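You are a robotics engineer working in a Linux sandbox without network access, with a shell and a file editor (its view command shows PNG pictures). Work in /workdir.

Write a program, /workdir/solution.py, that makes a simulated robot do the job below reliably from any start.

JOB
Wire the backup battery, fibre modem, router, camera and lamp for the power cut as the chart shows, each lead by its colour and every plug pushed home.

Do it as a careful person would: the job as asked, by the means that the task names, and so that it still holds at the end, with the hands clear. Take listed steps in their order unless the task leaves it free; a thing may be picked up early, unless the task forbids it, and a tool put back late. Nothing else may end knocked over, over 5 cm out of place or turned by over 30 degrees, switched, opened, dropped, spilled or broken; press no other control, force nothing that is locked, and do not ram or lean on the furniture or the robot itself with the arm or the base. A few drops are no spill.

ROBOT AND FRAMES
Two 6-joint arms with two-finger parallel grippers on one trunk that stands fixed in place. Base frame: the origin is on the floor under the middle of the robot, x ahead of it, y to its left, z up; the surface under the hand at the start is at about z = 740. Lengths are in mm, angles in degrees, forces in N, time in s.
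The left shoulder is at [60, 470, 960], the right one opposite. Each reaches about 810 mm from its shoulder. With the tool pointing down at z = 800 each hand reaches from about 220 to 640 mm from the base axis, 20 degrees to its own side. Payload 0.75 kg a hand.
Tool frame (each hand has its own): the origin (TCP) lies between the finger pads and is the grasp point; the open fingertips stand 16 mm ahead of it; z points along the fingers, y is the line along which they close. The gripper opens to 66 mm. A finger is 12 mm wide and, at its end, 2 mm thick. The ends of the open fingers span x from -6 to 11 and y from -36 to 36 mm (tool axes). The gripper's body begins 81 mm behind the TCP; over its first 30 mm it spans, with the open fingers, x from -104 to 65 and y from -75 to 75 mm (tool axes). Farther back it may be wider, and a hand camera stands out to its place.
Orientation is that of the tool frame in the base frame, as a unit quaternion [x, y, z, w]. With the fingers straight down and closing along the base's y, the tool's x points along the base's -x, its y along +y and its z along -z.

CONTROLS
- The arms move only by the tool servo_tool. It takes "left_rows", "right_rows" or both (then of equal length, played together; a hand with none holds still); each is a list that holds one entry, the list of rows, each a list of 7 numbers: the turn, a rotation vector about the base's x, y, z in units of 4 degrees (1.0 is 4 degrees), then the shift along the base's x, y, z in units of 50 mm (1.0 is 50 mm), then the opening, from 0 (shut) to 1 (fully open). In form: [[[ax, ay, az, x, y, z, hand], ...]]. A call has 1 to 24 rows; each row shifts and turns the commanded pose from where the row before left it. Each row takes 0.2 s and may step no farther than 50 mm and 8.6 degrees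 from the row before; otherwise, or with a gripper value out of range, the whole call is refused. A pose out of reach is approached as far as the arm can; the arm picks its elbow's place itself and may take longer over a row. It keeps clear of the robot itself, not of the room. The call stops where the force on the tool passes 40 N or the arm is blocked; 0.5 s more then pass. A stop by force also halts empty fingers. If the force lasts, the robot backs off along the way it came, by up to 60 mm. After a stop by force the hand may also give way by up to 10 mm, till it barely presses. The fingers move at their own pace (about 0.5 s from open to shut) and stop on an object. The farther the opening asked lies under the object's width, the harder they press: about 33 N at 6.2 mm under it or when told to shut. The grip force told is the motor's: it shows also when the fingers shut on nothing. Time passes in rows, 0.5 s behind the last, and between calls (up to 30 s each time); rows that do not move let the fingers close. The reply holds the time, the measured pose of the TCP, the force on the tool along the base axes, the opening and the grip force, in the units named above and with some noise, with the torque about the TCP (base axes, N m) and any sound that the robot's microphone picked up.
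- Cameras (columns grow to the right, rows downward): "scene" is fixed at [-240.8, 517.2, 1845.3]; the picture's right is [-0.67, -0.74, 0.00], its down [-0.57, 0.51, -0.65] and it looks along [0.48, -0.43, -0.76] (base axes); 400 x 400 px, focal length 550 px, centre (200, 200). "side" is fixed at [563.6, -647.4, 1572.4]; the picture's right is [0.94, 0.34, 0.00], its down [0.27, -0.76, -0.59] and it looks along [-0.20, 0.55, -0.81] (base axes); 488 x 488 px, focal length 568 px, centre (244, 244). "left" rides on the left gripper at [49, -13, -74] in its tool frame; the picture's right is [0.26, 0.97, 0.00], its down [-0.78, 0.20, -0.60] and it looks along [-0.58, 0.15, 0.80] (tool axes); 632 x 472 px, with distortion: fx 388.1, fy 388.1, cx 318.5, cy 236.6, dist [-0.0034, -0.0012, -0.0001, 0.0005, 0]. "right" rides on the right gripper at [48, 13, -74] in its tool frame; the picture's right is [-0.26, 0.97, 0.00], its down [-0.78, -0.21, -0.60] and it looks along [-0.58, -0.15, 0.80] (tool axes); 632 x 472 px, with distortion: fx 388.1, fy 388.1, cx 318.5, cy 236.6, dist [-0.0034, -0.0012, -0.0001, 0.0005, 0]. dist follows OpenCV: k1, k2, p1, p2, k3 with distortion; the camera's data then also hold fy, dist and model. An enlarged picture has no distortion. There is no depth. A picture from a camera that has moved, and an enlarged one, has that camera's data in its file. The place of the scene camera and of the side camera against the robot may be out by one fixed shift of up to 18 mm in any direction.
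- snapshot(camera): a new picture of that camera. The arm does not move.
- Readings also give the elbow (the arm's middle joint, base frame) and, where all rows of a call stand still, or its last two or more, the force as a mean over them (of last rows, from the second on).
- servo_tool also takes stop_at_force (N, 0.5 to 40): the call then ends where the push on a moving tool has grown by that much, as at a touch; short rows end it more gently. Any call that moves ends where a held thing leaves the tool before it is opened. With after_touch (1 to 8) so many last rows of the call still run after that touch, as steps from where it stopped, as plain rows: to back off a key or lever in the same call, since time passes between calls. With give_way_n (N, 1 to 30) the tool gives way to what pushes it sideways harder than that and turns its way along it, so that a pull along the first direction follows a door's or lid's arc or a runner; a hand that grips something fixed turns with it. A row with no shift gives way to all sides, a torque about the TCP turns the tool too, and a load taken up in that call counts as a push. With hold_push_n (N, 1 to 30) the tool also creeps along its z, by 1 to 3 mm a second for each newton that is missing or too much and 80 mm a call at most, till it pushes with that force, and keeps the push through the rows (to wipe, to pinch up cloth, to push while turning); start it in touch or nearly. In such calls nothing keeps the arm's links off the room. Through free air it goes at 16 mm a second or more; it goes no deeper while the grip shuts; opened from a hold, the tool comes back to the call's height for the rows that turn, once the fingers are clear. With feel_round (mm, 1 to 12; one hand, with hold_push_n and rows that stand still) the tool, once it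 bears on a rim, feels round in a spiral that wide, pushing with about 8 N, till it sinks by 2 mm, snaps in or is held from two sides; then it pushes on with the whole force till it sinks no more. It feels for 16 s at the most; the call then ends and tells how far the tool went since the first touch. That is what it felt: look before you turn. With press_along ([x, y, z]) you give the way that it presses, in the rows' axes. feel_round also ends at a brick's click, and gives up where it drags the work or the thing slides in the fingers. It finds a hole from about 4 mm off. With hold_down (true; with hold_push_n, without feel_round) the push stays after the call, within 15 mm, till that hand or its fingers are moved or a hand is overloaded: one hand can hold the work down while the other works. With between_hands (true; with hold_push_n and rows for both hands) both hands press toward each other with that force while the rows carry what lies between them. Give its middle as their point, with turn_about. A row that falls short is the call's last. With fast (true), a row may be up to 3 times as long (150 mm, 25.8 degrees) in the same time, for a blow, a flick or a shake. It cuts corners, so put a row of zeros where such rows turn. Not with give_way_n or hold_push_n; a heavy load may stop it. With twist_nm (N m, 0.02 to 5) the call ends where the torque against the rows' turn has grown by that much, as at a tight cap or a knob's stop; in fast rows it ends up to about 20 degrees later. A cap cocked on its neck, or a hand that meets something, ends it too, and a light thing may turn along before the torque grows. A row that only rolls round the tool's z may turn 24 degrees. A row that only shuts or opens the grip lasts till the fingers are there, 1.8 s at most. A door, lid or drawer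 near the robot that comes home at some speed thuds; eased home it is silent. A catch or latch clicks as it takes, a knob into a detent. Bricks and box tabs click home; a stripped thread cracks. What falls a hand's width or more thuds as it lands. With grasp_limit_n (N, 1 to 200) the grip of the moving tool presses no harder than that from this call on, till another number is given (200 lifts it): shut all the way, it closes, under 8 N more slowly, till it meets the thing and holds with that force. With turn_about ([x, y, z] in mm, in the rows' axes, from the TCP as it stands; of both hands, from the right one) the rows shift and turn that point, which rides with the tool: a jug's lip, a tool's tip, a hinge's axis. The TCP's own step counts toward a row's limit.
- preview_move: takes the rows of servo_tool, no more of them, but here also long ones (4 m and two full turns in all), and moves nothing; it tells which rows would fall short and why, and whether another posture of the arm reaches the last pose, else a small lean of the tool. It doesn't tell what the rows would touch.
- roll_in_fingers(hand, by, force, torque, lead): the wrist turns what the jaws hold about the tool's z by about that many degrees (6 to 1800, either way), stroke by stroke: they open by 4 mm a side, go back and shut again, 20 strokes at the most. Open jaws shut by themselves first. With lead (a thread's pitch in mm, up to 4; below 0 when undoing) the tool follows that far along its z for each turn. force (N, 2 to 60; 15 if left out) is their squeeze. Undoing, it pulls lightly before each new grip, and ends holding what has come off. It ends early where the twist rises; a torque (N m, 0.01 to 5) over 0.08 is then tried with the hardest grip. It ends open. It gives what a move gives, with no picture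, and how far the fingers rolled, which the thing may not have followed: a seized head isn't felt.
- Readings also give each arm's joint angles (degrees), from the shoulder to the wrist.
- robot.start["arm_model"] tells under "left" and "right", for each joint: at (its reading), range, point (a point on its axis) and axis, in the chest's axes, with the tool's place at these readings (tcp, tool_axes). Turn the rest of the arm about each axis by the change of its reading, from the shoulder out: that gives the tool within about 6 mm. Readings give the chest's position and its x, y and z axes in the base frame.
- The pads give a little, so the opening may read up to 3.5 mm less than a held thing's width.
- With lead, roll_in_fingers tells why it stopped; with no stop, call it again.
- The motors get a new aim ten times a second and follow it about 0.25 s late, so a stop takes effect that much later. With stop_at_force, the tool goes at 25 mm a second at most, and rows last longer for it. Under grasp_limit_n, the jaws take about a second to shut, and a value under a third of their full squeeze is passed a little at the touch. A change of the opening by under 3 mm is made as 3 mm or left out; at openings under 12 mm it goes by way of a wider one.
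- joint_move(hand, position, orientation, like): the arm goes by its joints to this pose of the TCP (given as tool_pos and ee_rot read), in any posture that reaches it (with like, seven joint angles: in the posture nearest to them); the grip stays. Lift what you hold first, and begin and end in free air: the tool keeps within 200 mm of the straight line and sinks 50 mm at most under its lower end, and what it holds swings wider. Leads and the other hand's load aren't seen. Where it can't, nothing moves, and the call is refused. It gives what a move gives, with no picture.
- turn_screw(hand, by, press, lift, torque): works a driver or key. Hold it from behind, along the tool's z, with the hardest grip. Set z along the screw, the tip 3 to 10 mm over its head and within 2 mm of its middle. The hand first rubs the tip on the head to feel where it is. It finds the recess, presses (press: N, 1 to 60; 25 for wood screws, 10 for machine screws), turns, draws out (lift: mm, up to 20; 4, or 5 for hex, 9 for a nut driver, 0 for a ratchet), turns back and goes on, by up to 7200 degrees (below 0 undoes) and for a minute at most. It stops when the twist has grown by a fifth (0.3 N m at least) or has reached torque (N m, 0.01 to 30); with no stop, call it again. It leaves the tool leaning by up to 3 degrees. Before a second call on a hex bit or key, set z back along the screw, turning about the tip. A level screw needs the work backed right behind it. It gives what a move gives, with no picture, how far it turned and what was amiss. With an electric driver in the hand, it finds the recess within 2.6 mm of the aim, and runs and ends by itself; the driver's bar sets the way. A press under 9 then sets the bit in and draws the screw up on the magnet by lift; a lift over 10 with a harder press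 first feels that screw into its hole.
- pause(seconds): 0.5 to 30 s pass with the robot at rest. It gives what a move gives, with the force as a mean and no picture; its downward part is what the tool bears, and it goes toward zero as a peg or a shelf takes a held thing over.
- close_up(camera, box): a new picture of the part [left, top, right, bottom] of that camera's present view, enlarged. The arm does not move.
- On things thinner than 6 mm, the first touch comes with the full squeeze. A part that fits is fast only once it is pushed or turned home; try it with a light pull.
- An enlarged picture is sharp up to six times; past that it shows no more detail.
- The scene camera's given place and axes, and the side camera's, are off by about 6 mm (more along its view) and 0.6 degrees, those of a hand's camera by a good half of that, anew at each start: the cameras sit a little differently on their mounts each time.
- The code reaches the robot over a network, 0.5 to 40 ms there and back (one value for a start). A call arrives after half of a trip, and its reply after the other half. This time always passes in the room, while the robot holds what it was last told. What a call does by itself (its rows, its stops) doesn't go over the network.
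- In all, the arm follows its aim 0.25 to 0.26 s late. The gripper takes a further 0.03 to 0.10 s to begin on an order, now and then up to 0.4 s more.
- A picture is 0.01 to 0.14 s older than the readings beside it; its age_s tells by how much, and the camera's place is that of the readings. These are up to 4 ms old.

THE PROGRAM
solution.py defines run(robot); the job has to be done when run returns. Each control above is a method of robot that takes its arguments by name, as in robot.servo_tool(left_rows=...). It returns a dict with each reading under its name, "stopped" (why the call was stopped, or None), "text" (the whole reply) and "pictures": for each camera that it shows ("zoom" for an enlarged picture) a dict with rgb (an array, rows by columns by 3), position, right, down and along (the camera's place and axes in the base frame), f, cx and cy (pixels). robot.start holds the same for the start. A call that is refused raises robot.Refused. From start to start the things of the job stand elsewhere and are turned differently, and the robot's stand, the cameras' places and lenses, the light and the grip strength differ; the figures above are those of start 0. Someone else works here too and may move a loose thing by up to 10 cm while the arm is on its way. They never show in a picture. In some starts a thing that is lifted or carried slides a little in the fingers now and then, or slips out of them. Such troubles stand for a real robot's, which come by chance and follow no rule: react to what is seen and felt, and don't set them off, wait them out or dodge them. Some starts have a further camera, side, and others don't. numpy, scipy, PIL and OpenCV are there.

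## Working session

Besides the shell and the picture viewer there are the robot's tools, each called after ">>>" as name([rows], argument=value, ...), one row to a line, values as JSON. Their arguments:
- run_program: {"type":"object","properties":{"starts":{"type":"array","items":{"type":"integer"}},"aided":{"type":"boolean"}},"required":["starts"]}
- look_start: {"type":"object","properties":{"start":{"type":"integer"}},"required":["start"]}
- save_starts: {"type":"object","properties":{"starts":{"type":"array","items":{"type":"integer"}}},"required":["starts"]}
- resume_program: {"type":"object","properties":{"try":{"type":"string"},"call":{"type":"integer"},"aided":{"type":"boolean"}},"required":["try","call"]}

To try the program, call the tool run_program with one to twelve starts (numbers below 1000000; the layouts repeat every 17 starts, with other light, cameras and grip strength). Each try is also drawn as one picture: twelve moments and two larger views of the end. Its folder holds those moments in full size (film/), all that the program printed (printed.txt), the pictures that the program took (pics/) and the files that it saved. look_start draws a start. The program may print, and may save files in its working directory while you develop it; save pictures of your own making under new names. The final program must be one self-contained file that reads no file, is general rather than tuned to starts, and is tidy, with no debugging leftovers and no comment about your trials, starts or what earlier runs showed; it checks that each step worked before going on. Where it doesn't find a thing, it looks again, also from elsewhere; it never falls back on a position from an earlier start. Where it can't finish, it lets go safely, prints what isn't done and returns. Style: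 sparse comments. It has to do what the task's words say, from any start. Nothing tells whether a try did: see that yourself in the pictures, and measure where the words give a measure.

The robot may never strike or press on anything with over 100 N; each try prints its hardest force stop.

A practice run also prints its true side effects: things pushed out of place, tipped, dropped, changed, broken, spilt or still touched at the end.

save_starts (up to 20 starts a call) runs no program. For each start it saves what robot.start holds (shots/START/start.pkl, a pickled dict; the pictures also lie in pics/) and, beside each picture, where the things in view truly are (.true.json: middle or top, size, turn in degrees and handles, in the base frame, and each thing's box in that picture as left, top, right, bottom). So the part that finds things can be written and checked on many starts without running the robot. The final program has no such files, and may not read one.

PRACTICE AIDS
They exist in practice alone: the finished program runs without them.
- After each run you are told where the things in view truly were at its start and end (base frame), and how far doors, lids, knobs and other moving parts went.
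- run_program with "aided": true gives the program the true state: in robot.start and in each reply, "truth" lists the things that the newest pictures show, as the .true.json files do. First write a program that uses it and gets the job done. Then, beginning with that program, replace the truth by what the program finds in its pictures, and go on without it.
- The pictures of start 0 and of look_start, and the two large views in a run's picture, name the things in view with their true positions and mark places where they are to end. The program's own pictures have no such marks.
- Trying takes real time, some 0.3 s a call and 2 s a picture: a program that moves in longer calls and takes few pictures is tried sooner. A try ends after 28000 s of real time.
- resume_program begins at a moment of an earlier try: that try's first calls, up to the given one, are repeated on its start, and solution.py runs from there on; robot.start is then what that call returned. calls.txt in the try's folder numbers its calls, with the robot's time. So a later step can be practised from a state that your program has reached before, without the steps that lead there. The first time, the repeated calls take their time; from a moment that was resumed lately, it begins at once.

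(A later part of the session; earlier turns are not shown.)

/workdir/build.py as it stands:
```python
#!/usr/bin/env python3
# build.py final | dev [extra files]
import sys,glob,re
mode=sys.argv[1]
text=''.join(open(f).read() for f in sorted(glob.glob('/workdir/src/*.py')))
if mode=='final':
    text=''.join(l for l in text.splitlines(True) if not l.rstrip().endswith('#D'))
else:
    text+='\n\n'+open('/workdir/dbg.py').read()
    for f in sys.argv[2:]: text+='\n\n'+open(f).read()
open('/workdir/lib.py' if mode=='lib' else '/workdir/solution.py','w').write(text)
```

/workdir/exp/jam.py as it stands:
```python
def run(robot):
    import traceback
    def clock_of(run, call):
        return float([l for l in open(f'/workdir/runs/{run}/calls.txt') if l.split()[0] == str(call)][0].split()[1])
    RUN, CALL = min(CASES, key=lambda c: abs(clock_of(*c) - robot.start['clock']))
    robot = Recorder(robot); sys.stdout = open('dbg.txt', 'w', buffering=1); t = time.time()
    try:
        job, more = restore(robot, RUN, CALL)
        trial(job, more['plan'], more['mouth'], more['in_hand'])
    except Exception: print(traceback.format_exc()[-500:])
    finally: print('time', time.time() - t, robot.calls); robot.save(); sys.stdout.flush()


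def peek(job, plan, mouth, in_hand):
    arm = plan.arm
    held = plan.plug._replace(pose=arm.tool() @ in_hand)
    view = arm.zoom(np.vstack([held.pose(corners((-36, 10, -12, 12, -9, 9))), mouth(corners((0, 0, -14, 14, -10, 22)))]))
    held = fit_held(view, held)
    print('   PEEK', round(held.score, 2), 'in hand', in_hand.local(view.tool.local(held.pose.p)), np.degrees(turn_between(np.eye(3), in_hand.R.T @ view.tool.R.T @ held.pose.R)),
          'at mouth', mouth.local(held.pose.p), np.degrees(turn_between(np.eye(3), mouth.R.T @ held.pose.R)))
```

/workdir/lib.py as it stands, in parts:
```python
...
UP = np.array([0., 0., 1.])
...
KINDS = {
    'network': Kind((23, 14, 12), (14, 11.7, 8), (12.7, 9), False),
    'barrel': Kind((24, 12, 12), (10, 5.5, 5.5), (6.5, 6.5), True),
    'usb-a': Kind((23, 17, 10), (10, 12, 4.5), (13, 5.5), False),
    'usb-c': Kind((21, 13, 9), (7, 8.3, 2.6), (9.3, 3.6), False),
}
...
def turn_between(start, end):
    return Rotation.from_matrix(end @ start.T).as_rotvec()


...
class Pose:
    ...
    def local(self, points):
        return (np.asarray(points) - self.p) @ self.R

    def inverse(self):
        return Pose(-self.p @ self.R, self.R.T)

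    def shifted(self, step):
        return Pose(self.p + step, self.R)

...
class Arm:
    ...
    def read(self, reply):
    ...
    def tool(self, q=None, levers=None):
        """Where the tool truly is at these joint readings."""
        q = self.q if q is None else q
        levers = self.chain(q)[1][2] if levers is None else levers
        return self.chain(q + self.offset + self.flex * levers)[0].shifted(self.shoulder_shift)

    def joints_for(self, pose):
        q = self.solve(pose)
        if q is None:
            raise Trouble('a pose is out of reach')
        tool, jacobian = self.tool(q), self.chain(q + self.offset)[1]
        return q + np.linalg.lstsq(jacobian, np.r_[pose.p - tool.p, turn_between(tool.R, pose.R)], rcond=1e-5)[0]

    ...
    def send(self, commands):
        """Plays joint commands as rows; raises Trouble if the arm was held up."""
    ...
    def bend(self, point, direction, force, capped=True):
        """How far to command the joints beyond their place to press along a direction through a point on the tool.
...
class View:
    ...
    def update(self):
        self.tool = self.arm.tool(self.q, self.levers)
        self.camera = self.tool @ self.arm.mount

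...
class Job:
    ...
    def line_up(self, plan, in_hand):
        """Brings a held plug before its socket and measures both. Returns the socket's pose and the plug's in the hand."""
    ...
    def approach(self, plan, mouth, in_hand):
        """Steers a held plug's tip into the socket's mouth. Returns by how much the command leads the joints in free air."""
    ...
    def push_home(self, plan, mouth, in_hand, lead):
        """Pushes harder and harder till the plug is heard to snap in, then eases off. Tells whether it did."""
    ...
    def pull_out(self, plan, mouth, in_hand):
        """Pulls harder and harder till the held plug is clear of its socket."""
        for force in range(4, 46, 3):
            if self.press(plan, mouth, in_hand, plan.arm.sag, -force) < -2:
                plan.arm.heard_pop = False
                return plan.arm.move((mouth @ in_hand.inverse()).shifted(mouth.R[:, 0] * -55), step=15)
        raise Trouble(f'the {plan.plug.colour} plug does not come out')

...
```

```bash
cd /workdir; cat src/f_plan.py
```

```text
# back: from the plug's front to the fingertips; rise: their height over its underside; flip: 180 to face the cable
Hold = namedtuple('Hold', 'back pitch roll rise flip play')
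# spot: where to lay the plug instead of plugging it in; foot: where to lay the far plug if the whole lead is lifted;
# release: the hold at the spot, which is rolled so that a tipped plug comes to lie flat
Plan = namedtuple('Plan', 'cost arm plug hold socket spot foot release', defaults=(None,) * 3)
FINGERTIP = np.array([3.5, 0, 16])
FIRM_HOLDS = [Hold(back, pitch, roll, .7, 0, play) for back in (12, 9, 16) for pitch in (25, 20, 30, 15, 35, 40, 45)
              for roll in (0, -10, 10) for play in (6, 3)]
PLAIN_HOLDS = [hold for hold in FIRM_HOLDS if (hold.back, hold.roll, hold.play) == (12, 0, 6)]
LOOSE_HOLDS = [Hold(back, pitch, roll, rise, flip, play)
               for back, rise in ((12, .7), (5, .7), (18, .7), (12, 4.3), (30, .3), (42, 0)) for pitch in (10, -10, 30)
               for roll in (0, -15, 15, -30, 30) for flip in (0, 180) for play in (6, 3)
               if back != 30 or (pitch > 0) == (flip == 0)]
BOOT_HOLDS = [Hold(31, pitch, roll, .3, 0, play) for pitch in (30, 20, 40)
              for roll in (0, -20, 20, -30, 30, -40, 40) for play in (6, 3)]
ASKEW, TIPPED, MOST_ROLL = 12, 60, 45
REACH_ACROSS = 85
MOST_STRIKES = 3
CAUGHT = 80


def held_width(kind, hold):
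    length, width, _ = KINDS[kind].body
    return width if hold.back < length + 3 else 6 if hold.back < length + 14 else 4


def opening_for(kind, hold):
    return held_width(kind, hold) + 2 * hold.play


def on_body(hold):
    return hold.back < 25


def meets(plug, hold):
    """Whether the higher of two slanted fingers still meets the plug as they shut."""
    height, width = height_of(plug), held_width(plug.kind, hold)
    if on_body(hold) and abs(plug.roll) > ASKEW:
        return hold.play < 4 and hold.rise < 1 and abs(hold.roll) < 20
    return hold.rise + (width + hold.play) * abs(np.sin(np.radians(hold.roll))) < min(height, (height + width) / 2, 10) - 2.5


def grasp_pose(plug, hold):
    """The tool's pose for a hold on a plug that lies on the table; a hold on the body follows its slope and roll."""
    slope = np.degrees(np.arcsin(plug.pose.R[2, 0]))
    roll = np.clip(plug.roll, -MOST_ROLL, MOST_ROLL) * (abs(plug.roll) > ASKEW)
    way = on_body(hold) * (-1 if hold.flip else 1)
    axes = hand_axes(plug.pose.yaw + hold.flip, hold.pitch + way * slope, hold.roll + way * roll)
    above = hold.rise + 5 * abs(axes[2, 0]) + opening_for(plug.kind, hold) / 2 * abs(axes[2, 1])
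    return Pose(plug.pose([-hold.back, 0, 0]) + UP * (above - height_of(plug) / 2) - axes @ FINGERTIP, axes)


def nominal_in_hand(kind, hold):
    """A plug's pose in the tool's frame once the fingers have squared it."""
    plug = Plug(1, None, kind, Pose(np.zeros(3), np.eye(3)))
    return grasp_pose(plug, hold._replace(roll=0)).inverse()


def gate_pose(arm, mouth, in_hand):
    """The tool's pose before a socket from which the camera sees its mouth, and the held plug against the bare board."""
    behind, _, above = in_hand.local(arm.mount.p)
    rise = np.clip(75 * (above - 5) / -behind - 26, -5, 20)
    return (mouth @ in_hand.inverse()).shifted(mouth.R @ [-75, -17 * arm.sign, rise])


def backed_off(tool, distance):
    return tool.shifted(-tool.R[:, 2] * distance)


def cheapest(plans):
    return min(filter(None, plans), key=lambda plan: plan.cost, default=None)


def strip(pose, along, across):
    """Points on both sides of a pose's x axis, 1 mm apart unless the ranges give a step."""
    x, y = np.meshgrid(np.arange(*along), np.r_[np.arange(*across), -np.arange(*across)], indexing='ij')
    return pose(np.stack([x, y, 0 * x], -1))


def pieces(mask, least_area):
    _, numbers, stats, _ = cv2.connectedComponentsWithStats(mask.astype(np.uint8))
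    return numbers * (stats[numbers, cv2.CC_STAT_AREA] >= least_area)


class Planner:
    """Chooses from the map of the table what to do next, with which arm and by which hold."""

    def __init__(self, board):
        self.board, self.known = board, {}
        self.labels = self.loop_distance = self.crowding = self.on_top = None
        self.setbacks, self.steps, self.strikes = [], Counter(), Counter()

    def study(self, colour):
        """Works out how far each cell is from the loops of the other plugged leads, and how crowded it is."""
        others = (self.labels >= 0) & (self.labels != COLOURS.index(colour))
        loops = others & np.isin(self.labels, [COLOURS.index(socket.colour) for socket in self.board.filled])
        loops &= pieces(cv2.dilate(loops.astype(np.uint8), disc(3)), 600) > 0
        self.loop_distance = np.minimum(cv2.distanceTransform((~loops).astype(np.uint8), cv2.DIST_L2, 3), 40)
        self.crowding = sum(100 * cv2.blur(others.astype(np.float32), size) for size in ((49, 35), (97, 67)))
        self.crowding += 40 - self.loop_distance

    def cells(self, image, points, outside=UNSEEN):
        index = (self.board.pose.local(points)[..., :2] - ZONE[0::2]).round().astype(int)
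        inside = ((index >= 0) & (index < image.shape)).all(-1)
        index = np.clip(index, 0, np.array(image.shape) - 1)
        return np.where(inside, image[index[..., 0], index[..., 1]], outside)

    def patch(self, pose, along, across):
        return self.cells(self.labels, strip(pose, along, across))

    def near_loop(self, pose, along, half_width):
        return self.cells(self.loop_distance, strip(pose, along, (.5, half_width)), 40).min() < 3

    def covered(self, plug, hold):
        """Whether a loop lies on the part of a plug that would stand out ahead of the fingers."""
        kind = KINDS[plug.kind]
        return self.near_loop(plug.pose, (-hold.back, kind.tip[0]), kind.body[1] / 2)

    def pieces_of(self, colour):
        return pieces((self.labels == COLOURS.index(colour)) | (self.labels == SHADED) & (colour == 'black'), 40)

    def unbroken(self, plugs):
        """Whether the map shows a lead all the way from plug to plug and clear of all loops, so that nothing lies over it."""
        parts = self.pieces_of(plugs[0].colour)
        first, second = self.cells(parts, [plug.pose([-12, 0, 0]) for plug in plugs])
        return first == second > 0 and self.loop_distance[parts == first].min() > 4

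    def trapped(self, plug):
        """Whether a plug has slid under a loop, which then cuts its lead in two on the map."""
        parts = self.pieces_of(plug.colour)
        own = parts == max(1, np.median(self.cells(parts, strip(plug.pose, (-20, 0), (.5, 4)))))
        ends = [cv2.dilate(part.astype(np.uint8), disc(5)) > 0 for part in (own, (parts > 0) & ~own)]
        cuts = ends[0] & ends[1] & (self.loop_distance < 2)
        return self.cells(cuts, strip(plug.pose, (-110, -8), (.5, 50)), False).any()

    def outlook(self, pose, first):
        """A cost for where a plug is dragged or pushed to when the other end of its lead goes into a socket."""
        drag = np.linalg.norm(pose.p - self.board.mouth(first).p) + 55 - LEAD_LENGTHS[first.colour]
        rest = -drag if drag > 0 else min(-drag / 4, 30)
        along = np.r_[rest - np.array([40, 15, -10]), np.linspace(0, rest, 4) - 12]
        costs = self.cells(self.crowding, pose(np.outer(along, [1, 0, 0])), 50)
        return costs[:3].mean() + costs[3:].mean() / 3 + abs(rest) / 20

    def lying(self, plug, x, y, yaw):
        return self.board.pose @ Pose([x, y, KINDS[plug.kind].body[2] / 2], heading(yaw))

    def clutter(self, plug, hold):
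        """A cost for the other cables that the fingers would land on or pinch; loops count most."""
        half, own = held_width(plug.kind, hold) / 2, COLOURS.index(plug.colour)
        on_top, middle, beside = (self.patch(plug.pose, (-hold.back - 6, -hold.back + 7), across)
                                  for across in ((.5, half - 1), (.5, half + 3), (half + 3, half + hold.play + 3.5)))
        area = ((middle >= 0) & (middle != own)).sum() + (beside >= 0).sum()
        if hold.rise > 4:
            area = .1 * area + ((on_top >= 0) & (on_top != own)).sum()
        caught = self.near_loop(plug.pose, (-hold.back - 8, -hold.back + 9), half + hold.play + 3)
        return area + CAUGHT * caught + 20 * self.covered(plug, hold) + 150 * ((on_top == own).mean() < .25)

    def strain(self, arm, tools, opening, needed=3., own=None):
        """A cost for poses near the arm's limits or near an obstacle; infinite if there is no room."""
        slack = min(arm.slack(tool) for tool in tools)
        room = min(clearance(self.board, tool, opening, own=own) for tool in tools) if slack > 0 else 0
        if slack <= 0 or room < needed or np.ptp([arm.solve(tool)[3] for tool in tools]) > np.radians(70):
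            return np.inf
        return max(0, 12 - slack) + max(0, 7 - room)

    def plugging_strain(self, arm, socket, hold):
        key = arm.side, socket, hold.back, hold.pitch, frozenset(self.board.filled)
            mouth, in_hand = self.board.mouth(socket), nominal_in_hand(socket.kind, hold)
            home = mouth @ in_hand.inverse()
            ways = [home, home.shifted(mouth.R[:, 0] * -30), gate_pose(arm, mouth, in_hand)]
            self.known[key] = self.strain(arm, ways, KINDS[socket.kind].body[1] + 6, 1.5, socket)

    def picking_strain(self, arm, plug, hold):
        tool = grasp_pose(plug, hold)
        ways = [tool, backed_off(tool, 30), backed_off(tool, 30).shifted(UP * 30)]
        return self.strain(arm, ways, opening_for(plug.kind, hold))

    def twists(self, arm, plug, hold, goal, release):
        """Whether carrying a plug to a pose would put a turn into its cable."""
        return arm.long_way_round(grasp_pose(plug, hold), grasp_pose(plug._replace(pose=goal), release))

    def convenient(self, spot, socket):
        """Whether some arm can take a plug from a spot to its socket with room to spare, even if it lies a little turned."""
        key = socket, *spot.p.round(), round(spot.yaw), frozenset(self.board.filled)
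            plugs = [Plug(1, socket.colour, socket.kind, spot.varied(np.r_[0, 0, 0, 0, 0, yaw])) for yaw in (0, -15, 15)]
            self.known[key] = any(self.plugging_strain(arm, socket, hold) < 12
                                  and all(self.picking_strain(arm, plug, hold) < 8 for plug in plugs)
                                  for arm in self.board.arms for hold in PLAIN_HOLDS)

    def penalty(self, socket, arm, hold):
        """A cost for doing again what has failed before."""
        return sum(8 * ((failed.arm, failed.hold.back) == (arm, hold.back)) + 4 * (failed.hold.pitch == hold.pitch)
                   for failed in self.setbacks if failed.socket == socket)

    def ranked(self, plug, socket, arms, holds, awkwardness):
        """Arms and holds with what they cost before the reach is checked, cheapest first."""
        clutter, options = {}, []
        for arm, hold in itertools.product(arms, [hold for hold in holds if meets(plug, hold)]):
            key = hold.back, hold.rise, hold.play
            if key not in clutter:
                clutter[key] = self.clutter(plug, hold)
            options.append((awkwardness(hold) + clutter[key] + self.penalty(socket, arm, hold), arm, hold))
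        return sorted(options, key=lambda option: option[0])

    def direct(self, plug, socket, arms, limit=35.):
        """A plan to take a plug straight to its socket."""
        def awkwardness(hold):
            return {12: 0, 9: 3, 16: 11}[hold.back] + abs(hold.pitch - 25) / 3 + abs(hold.roll) + 6 - hold.play

        holds = [hold for hold in FIRM_HOLDS if KINDS[plug.kind].round or not hold.roll]
        best = Plan(limit, None, plug, None, socket)
        for cost, arm, hold in self.ranked(plug, socket, arms, holds, awkwardness):
            cost += self.plugging_strain(arm, socket, hold) if cost < best.cost else 0
            cost += self.picking_strain(arm, plug, hold) if cost < best.cost else 0
            if cost < best.cost and not self.twists(arm, plug, hold, self.board.mouth(socket), hold._replace(roll=0)):
                best = best._replace(cost=cost, arm=arm, hold=hold)
        return best if best.arm else None

    def loose_holds(self, plug, socket, arm, flips=(0, 180)):
        """The best few plans for taking a plug that is only to be moved, cheapest first."""
        def awkwardness(hold):
            return (abs(hold.back - 12) / 3 + abs(hold.pitch - 15) / 8 + abs(hold.roll) / 4 + hold.rise * 2 + hold.flip / 30
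                    + 6 - hold.play)

        holds = [hold for hold in LOOSE_HOLDS if hold.flip in flips]
        if abs(plug.roll) > TIPPED:
            holds = [hold for hold in BOOT_HOLDS if abs(folded(hold.roll - plug.roll)) < MOST_ROLL + 12]
        ranked = self.ranked(plug, socket, [arm], holds, awkwardness)
        plans = (Plan(cost + self.picking_strain(arm, plug, hold), arm, plug, hold, socket) for cost, _, hold in ranked)
        return sorted(itertools.islice((plan for plan in plans if plan.cost < np.inf), 8), key=lambda plan: plan.cost)

    def put_at(self, plans, spot, foot=None):
        """The cheapest of some plans when the plug is to be laid down at a spot."""
        for plan in plans:
            release, laid = plan.hold, plan.plug._replace(pose=spot, roll=0)
            if abs(plan.plug.roll) > TIPPED:
                roll = np.clip(folded(plan.hold.roll - plan.plug.roll), -MOST_ROLL, MOST_ROLL)
                release = plan.hold._replace(roll=roll, rise=2 + abs(plan.hold.pitch) / 8, play=3)
            strain = self.picking_strain(plan.arm, laid, release)
            if strain < 8 and (foot or not self.twists(plan.arm, plan.plug, plan.hold, spot, release)):
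                return plan._replace(cost=plan.cost + strain, spot=spot, foot=foot, release=release)
        return None

    def spots(self, plug, socket):
        """Free places for a plug with a cost for each, cheapest first."""
        own, start, mouth = COLOURS.index(plug.colour), self.board.pose.inverse() @ plug.pose, self.board.mouth(socket)
        anchors = [self.board.mouth(other)([-35, 0, 0]) for other in self.plugged(plug.colour)]
        places = []
        for x, y, yaw in itertools.product(range(-190, -60, 15), range(-400, 360, 20), range(-90, 91, 30)):
            spot, moved = self.lying(plug, x, y, yaw), np.hypot(x - start.p[0], y - start.p[1])
            taut = any(np.linalg.norm(spot([-35, 0, 0]) - anchor) > LEAD_LENGTHS[plug.colour] - 115 for anchor in anchors)
            if 25 < moved < 420 and not taut:
                cells, turned = self.patch(spot, (-40, 20, 2), (1, 22, 2)), abs((yaw - start.yaw + 180) % 360 - 180)
                crowding = ((cells >= 0) & (cells != own)).sum() / 3 + (cells == UNSEEN).mean() * 20
                crowding += self.cells(self.crowding, spot([-12, 0, 0]), 50) / 2
                places.append((crowding + moved / 25 + turned / 15 + np.linalg.norm(spot.p - mouth.p) / 50, spot))
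        return sorted(places, key=lambda place: place[0])

    def shifting(self, plans):
        """Completes one of some plans for taking a plug with a place nearby where it is easy to take."""
        for cost, spot in self.spots(plans[0].plug, plans[0].socket) if plans else []:
            plan = self.put_at(plans, spot)
            if plan and self.convenient(spot, plan.socket):
                return plan._replace(cost=plan.cost + cost)
        return None

    def lanes(self, plan, near, far):
        """Where an arm can lay a lead out toward the other side: a cost, the held plug's place and the far plug's."""
        span, way = LEAD_LENGTHS[plan.plug.colour], -plan.arm.sign
        last, lanes = way * REACH_ACROSS - self.board.pose.p[1], []
        for x, y, slant in itertools.product(range(-200, -109, 10), range(-420, 361, 20), range(-60, 61, 20)):
            slack = max(0, way * (y - last) + span)
            end = np.array([x + slant + .5 * slack, y + way * (span - slack)])
            if slack < 240 and -220 <= end[0] <= -100 and -420 < end[1] < 360:
                spot = self.lying(plan.plug, *end, way * (90 - min(slack / 2, 70)))
                foot = self.lying(plan.plug, x, y, -90 * way)
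                at_spot, at_foot = self.cells(self.crowding, [spot([-12, 0, 0]), foot([-20, 0, 0])], 50)
                cost = min(at_spot + self.outlook(foot, near), at_foot + self.outlook(spot, far)) + (at_spot + at_foot) / 4
                lanes.append((cost + slack / 4 + (abs(x + 160) + abs(end[0] + 160)) / 30, spot, foot))
        return sorted(lanes, key=lambda lane: lane[0])

    def laying(self, plans):
        """Completes one of some plans for taking a plug with a lane for its whole lead."""
        if not plans:
            return None
        socket = plans[0].socket
        near, far = sorted((socket, mate_of(socket)), key=lambda end: plans[0].arm.sign * place_of(end))
        extra = 45 * (near.kind != socket.kind) + 10 * sum(failed.socket == socket for failed in self.setbacks)
        for cost, spot, foot in self.lanes(plans[0], near, far):
            plan = self.convenient(foot, far) and self.convenient(spot, near) and self.put_at(plans, spot, foot)
            if plan:
                return plan._replace(cost=plan.cost + cost + extra)
        return None

    def regrips(self, plug, socket):
        """Plans for taking hold of a plug in its socket, cheapest first."""
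        plans = [Plan(self.plugging_strain(arm, socket, hold) + abs(hold.pitch - 25) / 3 + self.penalty(socket, arm, hold),
                      arm, plug, hold, socket) for arm in self.board.arms for hold in PLAIN_HOLDS]
        return sorted((plan for plan in plans if plan.cost < np.inf), key=lambda plan: plan.cost)

    def plugged(self, colour):
        return [socket for socket in SOCKETS if socket.colour == colour and socket in self.board.filled]

    def pairs(self, colour):
        """A lead's plugs on the table with the sockets that they are meant for, from left to right."""
        sockets = [socket for socket in SOCKETS if socket.colour == colour and socket not in self.board.filled]
        plugs = find_plugs(self.labels, colour, self.board)[:len(sockets)]
        if len({socket.kind for socket in sockets}) == 2:
            plugs.sort(key=lambda plug: -(self.patch(plug.pose, (-22, 0), (.5, 10)) == COLOURS.index(colour)).sum())
            if len(plugs) == 1:
                sockets = [socket for socket in sockets if socket.kind == plugs[0].kind]
        elif len(plugs) == len(sockets):
            plugs.sort(key=lambda plug: -plug.pose.p[1])
        else:
            sockets = sockets[::1 if plugs and plugs[0].pose.yaw > 0 else -1]
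        return [(plug._replace(kind=socket.kind), socket) for plug, socket in zip(plugs, sockets)]

    def first_end(self, colour, pairs):
        """Lays a lead out afresh unless it lies on top, the right way round and so that both ends will be easy to take."""
        plugs, arms = [plug for plug, _ in pairs], self.board.arms
        plans = filter(None, (self.direct(plug, socket, arms) for plug, socket in pairs))
        plan = cheapest(plan._replace(cost=plan.cost + sum(self.outlook(plug.pose, plan.socket) for plug in plugs
                                                           if plug is not plan.plug)) for plan in plans)
        easy = len(plugs) == 2 and plan and plan.cost < 40 and self.unbroken(plugs)
        amiss = self.steps[colour] < 8 and (len(plugs) < 2 or plugs[0].pose.p[1] < plugs[1].pose.p[1])
        if amiss or self.strikes[colour] >= MOST_STRIKES or not (easy or colour == self.on_top):
            return cheapest(self.laying(self.loose_holds(plug, socket, arm, [0])) for plug, socket in pairs for arm in arms)
        return plan

    def second_end(self, colour, pairs, first):
        """Takes a lead's second plug to its socket or to a better place. If it is caught, the lead is begun anew."""
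        arms = self.board.arms
        if colour == self.on_top and self.strikes[colour] < MOST_STRIKES:
            if not pairs:
                return None
            plug, socket = pairs[0]
            plan = (self.direct(plug, socket, arms)
                    or cheapest(self.shifting(self.loose_holds(plug, socket, arm)) for arm in arms))
            if plan and plan.cost < CAUGHT and not self.trapped(plug):
                return plan
        regrips = self.regrips(Plug(1, colour, first.kind, self.board.mouth(first)), first)
        return cheapest(self.laying([plan for plan in regrips if plan.arm is arm]) for arm in arms)

    def plan_for(self, colour):
        self.study(colour)
        pairs, plugged = self.pairs(colour), self.plugged(colour)
        print('   lead', colour, self.strikes[colour], [(round(plug.score, 2), plug.kind, *self.board.pose.local(plug.pose.p)[:2].round().tolist(), round(plug.pose.yaw)) for plug, _ in pairs])  #D
        if plugged:
            return self.second_end(colour, pairs, plugged[0])
        return self.first_end(colour, pairs) or cheapest(self.shifting(self.loose_holds(plug, socket, arm))
                                                         for plug, socket in pairs for arm in self.board.arms)

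    def next_plan(self):
        """Finishes a lead before the next, and takes those near the board before loops hang over them."""
        def begun(colour):
            return colour == self.on_top or bool(self.plugged(colour))

        def turn_of(colour):
            rows = np.r_[0, np.nonzero(self.labels == COLOURS.index(colour))[0]]
            return self.steps[colour] // 12, colour != self.on_top, not begun(colour), -np.percentile(rows, 70)

        for colour in sorted((colour for colour in COLOURS if len(self.plugged(colour)) < 2), key=turn_of):
            plan = self.plan_for(colour)
            if plan or begun(colour):
                self.steps[colour] += 1
                self.strikes[colour] += 1
                self.on_top = colour if colour == self.on_top else None
                return plan
        return None

    def revised(self, plan, plug):
        """A plan of the same sort for a plug that has been seen from close by."""
        self.study(plug.colour)
        arm, socket = plan.arm, plan.socket if plug.kind == plan.socket.kind else mate_of(plan.socket)
        if (plan.foot or socket != plan.socket) and abs(plug.roll) <= TIPPED:
            return self.laying(self.loose_holds(plug, socket, arm, [0]))
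        ready = abs(plug.roll) <= TIPPED and (plan.spot is None or plug.colour == self.on_top)
        plan = ready and self.direct(plug, socket, [arm], 42) or self.shifting(self.loose_holds(plug, socket, arm))
        return None if plan and plan.cost >= CAUGHT and self.plugged(plug.colour) else plan
```

```bash
cd /workdir; cat t50.py; cat t51.py; timeout 200 python3 t51.py 033 | cut -c1-220 | head -80
```

```text
import re,sys,glob,numpy as np,collections
rows=[]
for f in sorted(glob.glob('runs/03[13]_start*/dbg.txt')):
    L=open(f).read().split('\n'); plan=None; n=0
    for i,l in enumerate(L):
        if l.startswith('PLAN'): plan=l; n=0
        if l.startswith('   held'):
            roll=int(L[i-1].split()[-1]); kind=L[i-1].split()[4]; sc=float(l.split()[1]); n+=1
            j=i+1; snap=False; depth=None; force=0; err=None
            while j<len(L) and not L[j].startswith(('   held','PLAN','   gap','TROUBLE')):
                if 'snap' in L[j]: snap=True
                m=re.match(r'   push (\d+)\S* \[(.*?)\]',L[j])
                if m and int(m[1])>0: force=int(m[1]); depth=float(m[2].split()[0])
                j+=1
            if depth is None: continue
            side='l' if ' left ' in plan else 'r'; dev=re.search(r"device='(\w+)', label='([\w ]+)'",plan)
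            res='ok' if snap else 'rim' if force<=12 else 'jam'
            rows.append((f[5:16],kind,roll,sc,res,n,side,dev[1]+dev[2],force))
for key,name in ((lambda r:(r[1],min(abs(r[2])//2*2,8)),'kind,roll'),(lambda r:(r[7],r[6]),'socket'),(lambda r:r[5],'attempt'),(lambda r:(r[0]),'run')):
    T=collections.defaultdict(collections.Counter)
    for r in rows:
        if name=='attempt' or name=='run' or r[5]==1: T[key(r)][r[4]]+=1
    print(name,'; '.join(f"{k}: {T[k]['ok']}/{T[k]['rim']}/{T[k]['jam']}" for k in sorted(T)))
import re,sys,glob,numpy as np,collections
vec=lambda s:[np.array([float(x) for x in v.split()]) for v in re.findall(r'\[(.*?)\]',s)]
np.set_printoptions(precision=1,suppress=True,linewidth=200)
for f in sorted(sum((glob.glob(f'runs/{a}_start*/dbg.txt') for a in sys.argv[1:]),[])):
    L=open(f).read().split('\n'); plan=None; n=0
    for i,l in enumerate(L):
        if l.startswith('PLAN'): plan=l; n=0
        if l.startswith('   held'):
            n+=1; j=i+1; snap=False; P=[]
            while j<len(L) and not L[j].startswith(('   held','PLAN','   gap','TROUBLE')):
                if 'snap' in L[j]: snap=True
                m=re.match(r'   push (\d+\.?\d*) ',L[j])
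                if m and float(m[1])>0: P.append((float(m[1]),*vec(L[j])))
                j+=1
            if not P or snap and n==1 or not L[j].startswith('   held') and not snap: continue
            dev=re.search(r"device='(\w+)', label='([\w ]+)'",plan); hold=re.search(r'(left|right) \((\d+), (\d+)',plan)
            nxt=vec(L[j]) if not snap else [np.zeros(3)]*2
            print(f[14:16],dev[1][:3],dev[2],hold[1][0],hold[2],hold[3],'n',n,'OK ' if snap else 'rim' if P[-1][0]<=12 else 'JAM',int(P[-1][0]),'tip',P[-1][1],'rot',P[-1][2],'F',P[-1][3].round(),*([] if snap else ['slip',nxt[0][[0,2]],'pitch %.1f'%nxt[1][1]]))
55 BAC USB B r 12 25 n 1 rim 12 tip [-2.4  0.4 -1.2] rot [-0.2  0.4  0.1] F [-18.  -2.   1.] slip [ 0.4 -0.1] pitch 0.8
55 BAC USB B r 12 25 n 2 rim 12 tip [-1.8  1.1 -2. ] rot [-0.2  0.5  0.3] F [-16.   0.   2.] slip [-0.1  0.1] pitch -0.4
55 BAC USB B r 12 25 n 3 rim 12 tip [-2.1  1.1 -2.9] rot [-0.4  0.3  0.7] F [-16.  -1.  -0.] slip [0.1 0.1] pitch -0.5
55 BAC USB B r 12 25 n 4 rim 12 tip [-1.8  0.9 -2. ] rot [-0.5  0.5  0.3] F [-16.   1.   2.] slip [0.  0.1] pitch -0.4
55 BAC USB B r 12 25 n 5 rim 12 tip [-1.7  1.4 -2.7] rot [-0.1  0.4  0.4] F [-12.   3.   1.] slip [0. 0.] pitch -0.7
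55 LAM 5V r 12 30 n 1 rim 12 tip [ 0.7 -0.3 -2.1] rot [-0.7  0.3  0.2] F [-12.   1.   5.] slip [ 1.2 -0.8] pitch 10.7
55 LAM 5V r 12 35 n 1 JAM 32 tip [11.6 -1.8  3.7] rot [-0.1 -0.7  0.2] F [-26.   4.   5.] slip [2.8 0. ] pitch -0.0
55 LAM 5V r 12 35 n 2 rim 3 tip [11.6 -0.7  3.1] rot [ 0.2 -0.8 -0.2] F [-1. -0.  2.] slip [-0.  0.] pitch -0.1
55 LAM 5V r 12 35 n 3 rim 3 tip [11.7 -1.3  1.7] rot [ 0.  -0.4 -0. ] F [-6. -0.  2.] slip [0.1 0. ] pitch -0.0
55 LAM 5V r 12 35 n 4 rim 3 tip [10.9 -1.8  2.2] rot [ 0.1 -0.2 -0.2] F [-5. -0.  3.] slip [0.1 0. ] pitch -0.1
55 LAM 5V r 12 35 n 5 rim 3 tip [10.8 -1.6  2.5] rot [ 0.1 -0.5 -0.2] F [-7. -1.  3.] slip [0. 0.] pitch -0.1
55 BAC USB B r 16 40 n 1 rim 12 tip [-5.9  2.  -2.4] rot [-0.4  0.4  0.6] F [-24.  -3.   1.] slip [0.3 2. ] pitch -9.9
55 BAC USB B r 16 40 n 2 rim 12 tip [-5.5  2.1 -1.4] rot [-0.2  0.1  0.4] F [-22.  -2.   2.] slip [3.5 0.2] pitch 0.0
55 BAC USB B r 16 40 n 3 rim 12 tip [-1.9  0.7 -1.4] rot [-0.3  0.1 -0. ] F [-16.   2.   6.] slip [3.6 0.2] pitch 0.8
55 BAC USB B r 16 40 n 4 OK  18 tip [11.1 -1.5  1.7] rot [ 0.2 -0.3  0.4] F [-24.  -4.   4.]
56 ROU WAN l 12 25 n 1 JAM 24 tip [ 9.2 -1.3 -0.2] rot [ 0.2  0.1 -0.2] F [-36.   1.   5.] slip [-0.1  2.3] pitch -9.7
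56 ROU WAN l 12 25 n 2 JAM 30 tip [ 8.7 -1.4 -1. ] rot [ 0.3  0.  -0.9] F [-35.  -2.   1.] slip [-0.6  3. ] pitch -10.9
56 FIB LAN l 12 25 n 1 JAM 54 tip [10.7 -0.7 -0.2] rot [ 0.2 -0.  -0.7] F [-34.  -1.  -0.] slip [-0.6  0.5] pitch -1.1
56 FIB LAN l 12 25 n 2 JAM 30 tip [ 9.8 -1.3 -0.8] rot [ 0.5  0.1 -0.8] F [-36.  -1.  -1.] slip [-0.1  2.6] pitch -11.0
56 FIB LAN l 12 25 n 3 rim 12 tip [ 1.2 -0.2 -1.6] rot [ 0.1  0.7 -0.4] F [-20.  -0.   5.] slip [-0.2  0. ] pitch 1.4
56 FIB LAN l 12 25 n 4 rim 12 tip [ 0.6 -0.2 -1.6] rot [0.1 0.6 0.1] F [-16.  -1.   5.] slip [-0.2  0.1] pitch 0.6
56 FIB LAN l 12 25 n 5 rim 12 tip [ 1.4 -0.3 -0.2] rot [-0.3  0.3 -0. ] F [-20.  -0.   6.] slip [-0.2  0.1] pitch 0.4
56 FIB LAN l 12 25 n 6 OK  26 tip [13.5 -1.2 -0.8] rot [ 0.1 -0.3 -0.3] F [-30.  -0.  -1.]
56 ROU 12V l 12 25 n 1 JAM 36 tip [ 9.2 -0.7 -2.2] rot [ 0.1  0.3 -0.4] F [-35.   3.   4.] slip [0. 2.] pitch -8.7
56 ROU 12V l 12 25 n 2 JAM 30 tip [ 7.5 -2.2 -1.1] rot [ 0.2  0.  -0.4] F [-39.   1.   1.] slip [-1.4  0.3] pitch -0.8
56 ROU 12V l 12 25 n 3 JAM 28 tip [ 7.9 -2.2 -1.1] rot [-0.1  0.2 -0.6] F [-30.  -4.   0.] slip [-0.7  0.4] pitch -0.9
57 CAM 5V r 12 20 n 1 rim 12 tip [-0.4 -1.  -2.5] rot [-0.1  0.6  0. ] F [-15.  -1.   0.] slip [-0.1  0.1] pitch -0.4
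57 CAM 5V r 12 20 n 2 OK  14 tip [ 6.  -0.1 -0. ] rot [-0.1  0.1  0.1] F [-19.  -3.   3.]
58 BAC 9V r 12 25 n 1 JAM 22 tip [ 6.4  0.  -0.8] rot [-0.8  0.   0.5] F [-29. -10.   3.] slip [0.5 2.2] pitch -10.2
58 BAC 9V r 12 25 n 2 JAM 24 tip [ 6.8  0.4 -2.1] rot [-0.5 -0.   1.3] F [-29.  -9.   1.] slip [-0.2  2.3] pitch -10.4
58 BAC 9V r 9 30 n 1 JAM 24 tip [ 7.2  0.1 -0.1] rot [-1.  -0.3  1. ] F [-27.  -9.   2.] slip [-0.2  0.5] pitch -1.5
58 BAC 9V r 9 30 n 2 JAM 20 tip [ 6.3 -0.1 -0.5] rot [-0.5  0.1  0.3] F [-32. -15.   4.] slip [-0.1  0.3] pitch -0.7
58 BAC 9V r 9 30 n 3 OK  20 tip [6.3 0.2 0.2] rot [-1.   0.3  0.7] F [-32. -17.   2.]
58 BAC USB A r 12 25 n 1 JAM 24 tip [ 4.1 -0.4 -0. ] rot [-0.5  0.2  0.4] F [-34.  -9.   5.] slip [-0.2  0.2] pitch -0.3
58 BAC USB A r 12 25 n 2 JAM 26 tip [ 3.8 -0.2 -0.8] rot [-0.3  0.3  0.4] F [-34.  -7.   4.] slip [-0.4  0.2] pitch 0.0
58 BAC USB A r 12 25 n 3 rim 12 tip [ 0.5  0.8 -1.6] rot [-0.6  0.4  0.2] F [-22.  -6.   4.] slip [-0.2  0.1] pitch 0.2
58 BAC USB A r 12 25 n 4 JAM 24 tip [ 3.1 -0.  -0. ] rot [-0.3  0.1  0.2] F [-34.  -8.   6.] slip [-0.1  0.1] pitch -0.2
58 BAC USB A r 12 25 n 5 JAM 26 tip [ 3.3  1.1 -0. ] rot [-0.4  0.3  0.7] F [-38. -10.   5.] slip [-0.3  0.7] pitch -4.6
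60 ROU WAN l 16 20 n 1 rim 12 tip [ 1.1 -0.3 -0.5] rot [ 0.3  0.3 -0.4] F [-19.   2.   4.] slip [-0.1  0.3] pitch -0.7
60 ROU WAN l 16 20 n 2 JAM 26 tip [6.7 0.2 1. ] rot [ 0.1 -0.1 -0.7] F [-36.   2.   2.] slip [-0.3  2.8] pitch -11.0
60 CAM 5V r 12 25 n 1 rim 12 tip [ 0.7  1.8 -2.6] rot [-0.2  0.6  0.2] F [-11.   3.   3.] slip [-0.1  0.2] pitch -0.3
60 BAC USB B r 12 25 n 1 rim 12 tip [ 0.5  2.  -5. ] rot [-0.1  0.3  0.6] F [-20.  -4.  -1.] slip [-0.  0.] pitch -0.1
60 BAC USB B r 12 25 n 2 OK  16 tip [ 9.6 -0.2 -0.2] rot [-0.3 -0.4  0.6] F [-25.  -6.   1.]
61 FIB LAN l 12 25 n 1 rim 12 tip [ 1.3 -0.  -0.1] rot [0.6 0.5 0.1] F [-20.   1.   6.] slip [-0.1  0.2] pitch -0.9
61 FIB LAN l 12 25 n 2 rim 12 tip [ 1.2 -1.  -0.4] rot [ 0.   0.4 -0.1] F [-15.  -1.   6.] slip [-0.  0.] pitch -0.1
61 FIB LAN l 12 25 n 3 rim 12 tip [-0.4 -2.6 -4.3] rot [ 0.4  0.6 -0.4] F [-14.  -1.  -2.] slip [-0.  0.] pitch -0.0
61 FIB LAN l 12 25 n 4 OK  18 tip [12.6 -0.9  0.5] rot [-0.  -0.4 -0.6] F [-26.   2.   1.]
62 FIB LAN l 12 25 n 1 rim 12 tip [ 2.2 -1.4 -0.5] rot [-0.1  0.4 -0. ] F [-21.   2.   7.] slip [-0.2  0.2] pitch 0.0
62 FIB LAN l 12 25 n 2 OK  24 tip [12.9 -1.1 -0.9] rot [ 0.  -0.2 -1. ] F [-31.   3.   2.]
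62 ROU WAN l 12 25 n 1 JAM 24 tip [ 7.9 -1.4 -0.5] rot [ 0.1  0.  -0.9] F [-30.   9.   2.] slip [-0.2  1.2] pitch -3.8
62 ROU WAN l 12 25 n 2 JAM 26 tip [ 3.  -1.8 -0.5] rot [ 0.1  0.2 -0.7] F [-35.  15.   2.] slip [-0.2  0.7] pitch -2.6
62 ROU WAN l 12 25 n 3 rim 12 tip [ 0.5 -1.7 -0.1] rot [ 0.2  0.4 -0.3] F [-16.   0.   6.] slip [-0.1  0.1] pitch -0.6
62 ROU WAN l 12 25 n 4 rim 12 tip [ 1.1 -1.6 -0.2] rot [ 0.2  0.2 -0.3] F [-16.  -0.   3.] slip [0. 0.] pitch -0.2
62 ROU WAN l 12 25 n 5 JAM 26 tip [ 3.6 -1.7  0.6] rot [ 0.1  0.1 -0.7] F [-35.  16.   2.] slip [-0.3  0.8] pitch -2.8
62 ROU WAN l 9 30 n 1 JAM 26 tip [10.9 -1.2 -0.5] rot [ 0.5  0.1 -1.1] F [-32.  12.   2.] slip [-0.5  1.2] pitch -3.2
62 ROU WAN l 9 30 n 2 JAM 28 tip [10.3 -1.4 -0.3] rot [ 0.8 -0.3 -1.6] F [-34.  14.   2.] slip [-0.6  1.3] pitch -4.0
62 ROU WAN l 9 30 n 3 JAM 28 tip [ 3.5 -1.7  0.3] rot [ 0.6  0.1 -1. ] F [-32.   9.   5.] slip [-0.6  0.8] pitch -2.5
62 ROU WAN l 9 30 n 4 JAM 22 tip [ 3.  -1.5 -0. ] rot [ 0.3  0.2 -0.4] F [-34.  13.   3.] slip [-0.3  0.8] pitch -2.5
62 ROU LAN r 12 25 n 1 JAM 26 tip [10.6  1.1 -0.4] rot [-0.9 -0.1  1.1] F [-30. -11.   1.] slip [-0.5  0.9] pitch -2.2
62 ROU LAN r 12 25 n 2 OK  20 tip [15.   0.8 -1.2] rot [-0.5 -0.8  1.1] F [-20.   0.   0.]
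63 CAM 5V r 12 25 n 1 rim 12 tip [-1.9  1.4 -4.2] rot [-0.3  0.1 -0. ] F [-12.   2.   0.] slip [-0.  0.] pitch -0.1
63 CAM 5V r 12 25 n 2 OK  14 tip [ 3.3 -0.4 -0.1] rot [-0.3 -0.2  0.1] F [-16.   1.   1.]
63 BAC USB A r 12 25 n 1 JAM 18 tip [ 4.3 -0.8 -0.2] rot [-0.3  0.1 -0.1] F [-34. -13.   3.] slip [-0.5  1.1] pitch -4.9
63 ROU LAN l 12 25 n 2 OK  14 tip [13.5 -0.8 -0.2] rot [-0.1 -0.1  0.5] F [-22.  -4.   2.]
```

```bash
cd /workdir; cat > t52.py <<'EOF'
import re,sys,glob,numpy as np,collections
vec=lambda s:[np.array([float(x) for x in v.split()]) for v in re.findall(r'\[(.*?)\]',s)]
np.set_printoptions(precision=1,suppress=True,linewidth=200)
T=collections.defaultdict(list)
for f in sorted(sum((glob.glob(f'runs/{a}_start*/dbg.txt') for a in sys.argv[1:]),[])):
    L=open(f).read().split('\n'); plan=None; n=0
    for i,l in enumerate(L):
        if l.startswith('PLAN'): plan=l; n=0
        if l.startswith('   held'):
            n+=1; j=i+1; snap=False; P=[]
            while j<len(L) and not L[j].startswith(('   held','PLAN','   gap','TROUBLE')):
                if 'snap' in L[j]: snap=True
                m=re.match(r'   push (\d+\.?\d*) ',L[j])
                if m and float(m[1])>0 and not snap: P.append((float(m[1]),*vec(L[j])))
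                j+=1
            if not P or n>1: continue
            side=re.search(r'(left|right) \(',plan)[1]; kind=re.search(r"kind='([\w-]+)'",plan)[1]
            res='ok' if snap else 'rim' if P[-1][0]<=12 else 'jam'
            for p in P: T[res,side,p[0]].append(np.r_[p[1],p[2],p[3]])
for k in sorted(T):
    a=np.array(T[k])
    if len(a)>2 and k[2] in (1.5,3,5,7,9,12,16,20,24): print(k,len(a),a.mean(0),a.std(0)[[1,2,7,8]])
EOF
python3 t52.py 031 033
```

```text
('jam', 'left', 1.5) 5 [ 3.5 -0.3  0.1  0.   0.2 -0.  -7.5  2.1  3.3] [0.4 0.8 1.7 0.8]
('jam', 'left', 3.0) 5 [ 4.2 -0.3  0.   0.   0.3 -0.2 -9.7  3.9  3.5] [0.4 0.8 3.5 0.9]
('jam', 'left', 5.0) 5 [  4.6  -0.3  -0.1   0.    0.3  -0.2 -12.9   3.3   3.2] [0.4 0.8 2.4 1.5]
('jam', 'left', 7.0) 5 [  5.1  -0.4  -0.2  -0.    0.4  -0.1 -15.7   3.5   2.6] [0.4 0.8 2.2 1.4]
('jam', 'left', 9.0) 5 [  5.7  -0.5  -0.2   0.    0.3  -0.2 -15.4   2.6   2.7] [0.4 0.8 2.2 1.9]
('jam', 'left', 12.0) 5 [  6.4  -0.4  -0.4   0.1   0.3  -0.4 -19.    2.7   1.8] [0.3 0.8 2.7 1.9]
('jam', 'left', 16.0) 5 [  8.   -0.6  -0.5   0.    0.2  -0.4 -22.5   2.2   2. ] [0.2 0.7 3.6 0.9]
('jam', 'left', 20.0) 5 [  8.6  -0.8  -0.7   0.2   0.1  -0.6 -26.9   3.7   1.7] [0.1 0.8 5.3 0.9]
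('jam', 'left', 24.0) 5 [  9.   -1.   -0.8   0.2   0.2  -0.7 -33.3   4.8   1.9] [0.3 0.8 4.8 1.8]
('jam', 'right', 1.5) 9 [ 2.6  0.4 -0.2 -0.   0.2  0.1 -6.4 -3.3  3.5] [0.6 0.8 3.7 0.7]
('jam', 'right', 3.0) 9 [ 3.   0.2 -0.3 -0.   0.1  0.1 -9.2 -4.4  3.8] [0.6 0.8 2.3 1. ]
('jam', 'right', 5.0) 9 [  3.5   0.2  -0.4  -0.2   0.1   0.2 -11.3  -4.5   3.1] [0.5 0.8 4.7 1. ]
('jam', 'right', 7.0) 9 [  3.9   0.1  -0.5  -0.2   0.1   0.2 -14.6  -5.7   3.5] [0.5 0.8 3.5 1.3]
('jam', 'right', 9.0) 9 [  4.3   0.   -0.6  -0.3   0.1   0.2 -16.5  -6.    3.2] [0.6 0.8 3.9 1.4]
('jam', 'right', 12.0) 9 [  4.6  -0.1  -0.6  -0.4   0.1   0.2 -19.3  -5.    3.5] [0.7 0.7 3.7 1.7]
('jam', 'right', 16.0) 9 [  5.2  -0.2  -0.6  -0.5   0.1   0.3 -24.5  -5.2   3.7] [0.7 0.7 4.2 1.1]
('jam', 'right', 20.0) 8 [  6.   -0.1  -0.8  -0.6   0.1   0.5 -25.9  -2.8   3.8] [0.9 0.7 3.2 1.1]
('jam', 'right', 24.0) 6 [  6.6  -0.1  -0.7  -0.6   0.    0.7 -30.5  -5.9   3.1] [1.1 0.6 4.3 1.5]
('ok', 'left', 1.5) 88 [ 3.  -0.2 -0.   0.1  0.2 -0.1 -7.   3.1  3.3] [0.3 0.5 3.  1.1]
('ok', 'left', 3.0) 88 [ 3.7 -0.2 -0.1  0.1  0.2 -0.1 -9.4  3.6  3.4] [0.3 0.5 2.8 1.2]
('ok', 'left', 5.0) 88 [  4.6  -0.2  -0.1   0.1   0.1  -0.2 -11.8   4.1   3.1] [0.3 0.5 2.7 1.3]
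('ok', 'left', 7.0) 88 [  5.6  -0.1  -0.1   0.2   0.1  -0.3 -13.5   3.5   2.7] [0.4 0.5 2.8 1.5]
('ok', 'left', 9.0) 88 [  6.5  -0.1  -0.1   0.2   0.1  -0.3 -15.9   3.7   3. ] [0.4 0.5 2.8 1.6]
('ok', 'left', 12.0) 85 [  7.4  -0.1  -0.2   0.2   0.   -0.4 -18.7   3.2   2.9] [0.5 0.5 2.7 1.6]
('ok', 'left', 16.0) 52 [  8.1  -0.1  -0.3   0.3   0.1  -0.5 -24.2   3.6   3.2] [0.5 0.5 2.9 1.7]
('ok', 'left', 20.0) 26 [  8.5  -0.2  -0.4   0.3   0.   -0.6 -26.9   2.2   2.7] [0.6 0.6 2.2 2. ]
('ok', 'left', 24.0) 5 [ 10.   -0.7  -0.5   0.3  -0.1  -0.7 -28.4   2.1   0.1] [0.3 0.3 4.4 2.4]
('ok', 'right', 1.5) 131 [ 2.3  0.5  0.1 -0.1  0.2  0.1 -7.4 -2.7  4.4] [0.4 0.5 4.  2. ]
('ok', 'right', 3.0) 131 [ 2.8  0.4  0.1 -0.1  0.2  0.1 -9.8 -3.3  4.2] [0.4 0.5 3.4 2.1]
('ok', 'right', 5.0) 131 [  3.7   0.3   0.1  -0.1   0.1   0.2 -11.6  -3.2   3.9] [0.4 0.5 3.2 2. ]
('ok', 'right', 7.0) 131 [  4.3   0.3   0.   -0.2   0.1   0.2 -14.2  -3.5   3.9] [0.4 0.6 3.7 2.1]
('ok', 'right', 9.0) 127 [  5.    0.2   0.   -0.2   0.1   0.3 -15.9  -3.3   3.5] [0.5 0.5 3.1 1.9]
('ok', 'right', 12.0) 115 [  5.7   0.1   0.   -0.2   0.    0.4 -19.   -3.5   3.2] [0.5 0.5 3.1 1.8]
('ok', 'right', 16.0) 58 [  6.5   0.1  -0.   -0.2   0.    0.4 -23.   -3.2   3.1] [0.6 0.5 2.9 2. ]
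('ok', 'right', 20.0) 22 [  6.2   0.1  -0.   -0.4   0.1   0.5 -27.9  -4.1   3.5] [0.6 0.6 4.6 2. ]
('ok', 'right', 24.0) 6 [  6.8   0.5  -0.3  -0.5  -0.1   0.6 -31.3  -3.8   2.9] [0.8 0.7 4.4 1.9]
('rim', 'left', 1.5) 5 [ 1.2 -0.3 -0.5  0.3  0.5 -0.  -5.5  0.8  6.2] [0.5 0.2 1.6 1.6]
('rim', 'left', 3.0) 5 [ 1.2 -0.4 -0.5  0.3  0.4 -0.1 -8.7  1.3  6.2] [0.5 0.2 1.7 2.1]
('rim', 'left', 5.0) 5 [  1.3  -0.4  -0.5   0.3   0.4  -0.2 -11.7   1.7   6.3] [0.5 0.2 1.5 1.8]
('rim', 'left', 7.0) 5 [  1.4  -0.4  -0.4   0.3   0.4  -0.1 -16.5   3.3   5.9] [0.5 0.1 1.3 1.4]
('rim', 'left', 9.0) 5 [  1.5  -0.4  -0.4   0.3   0.4  -0.2 -16.5   1.2   6.5] [0.6 0.2 0.7 1.5]
('rim', 'left', 12.0) 5 [  1.6  -0.5  -0.3   0.3   0.4  -0.2 -19.1   0.8   6.5] [0.6 0.2 1.5 1.1]
('rim', 'right', 1.5) 10 [-1.1  1.1 -2.5 -0.2  0.5  0.2 -3.5  0.8  2.4] [1.1 1.  2.1 1.4]
('rim', 'right', 3.0) 10 [-1.1  1.1 -2.6 -0.2  0.5  0.2 -5.3  0.8  1.7] [1.1 1.  2.1 1. ]
('rim', 'right', 5.0) 10 [-1.1  1.  -2.8 -0.2  0.4  0.2 -8.4  0.1  2.5] [1.1 1.2 1.5 1.3]
('rim', 'right', 7.0) 10 [-1.   0.9 -2.8 -0.2  0.4  0.3 -9.9  1.2  2.1] [1.  1.1 2.1 2.3]
('rim', 'right', 9.0) 10 [ -1.    0.8  -2.8  -0.3   0.4   0.3 -12.2   1.    1.8] [1.1 1.1 1.7 1.4]
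('rim', 'right', 12.0) 10 [ -0.9   0.7  -2.9  -0.3   0.4   0.2 -14.9   0.    1.6] [1.  1.  2.2 2. ]
```

```bash
cd /workdir; cat > exp/v2.py <<'EOF'
CASES = [('033_start62', 238), ('033_start58', 264), ('033_start60', 204), ('033_start56', 391), ('033_start63', 454), ('033_start58', 620), ('033_start61', 256), ('033_start57', 209)]
VAR = dict(up=0., side=0.)


def press(self, plan, mouth, in_hand, lead, force, capped=True):
    arm, axis = plan.arm, mouth.R[:, 0]
    tip = in_hand([KINDS[plan.socket.kind].tip[0], 0, 0])
    ahead = mouth.local(arm.tool()(in_hand.p))[0] + np.sign(force)
    way = axis + UP * VAR['up'] * (force > 0) + mouth.R[:, 1] * VAR['side'] * (force > 0)
    command = arm.joints_for((mouth @ in_hand.inverse()).shifted(axis * ahead)) + lead + arm.bend(tip, way, force, capped)
    arm.send([(arm.command + command) / 2, command, command] if capped else [command, arm.command])
    print('   push', force, mouth.local(arm.tool()(tip)), np.degrees(turn_between(mouth.R, (arm.tool() @ in_hand).R)), arm.force, arm.width)
    return mouth.local(arm.tool()(tip))[0]


Job.press = press


def trial(job, plan, mouth, in_hand):
    arm = plan.arm
    print(plan.socket, arm.side, tuple(plan.hold))
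    for up, side, aim in eval(open('/workdir/exp/variants.txt').read()):
        VAR.update(up=up, side=side)
        m = mouth.shifted(mouth.R @ [0, 0, aim])
        lead = job.approach(plan, m, in_hand)
        ok = job.push_home(plan, m, in_hand, lead)
        print('RESULT', up, side, aim, ok)
        peek(job, plan, m, in_hand)
        job.pull_out(plan, m, in_hand)
        mouth, in_hand = job.line_up(plan, in_hand)
        mouth = mouth.shifted(mouth.R @ [0, 0, .15])
EOF
echo "[(.15,0,0),(.15,0,.4),(0,0,0),(.15,0,0)]" > exp/variants.txt; ./build.py dev exp/jam.py exp/v2.py; for c in 033_start62/ck238 033_start58/ck264 033_start60/ck204 033_start56/ck391; do ls runs/$c.pkl; done
```

```text
runs/033_start62/ck238.pkl
runs/033_start58/ck264.pkl
runs/033_start60/ck204.pkl
runs/033_start56/ck391.pkl
```

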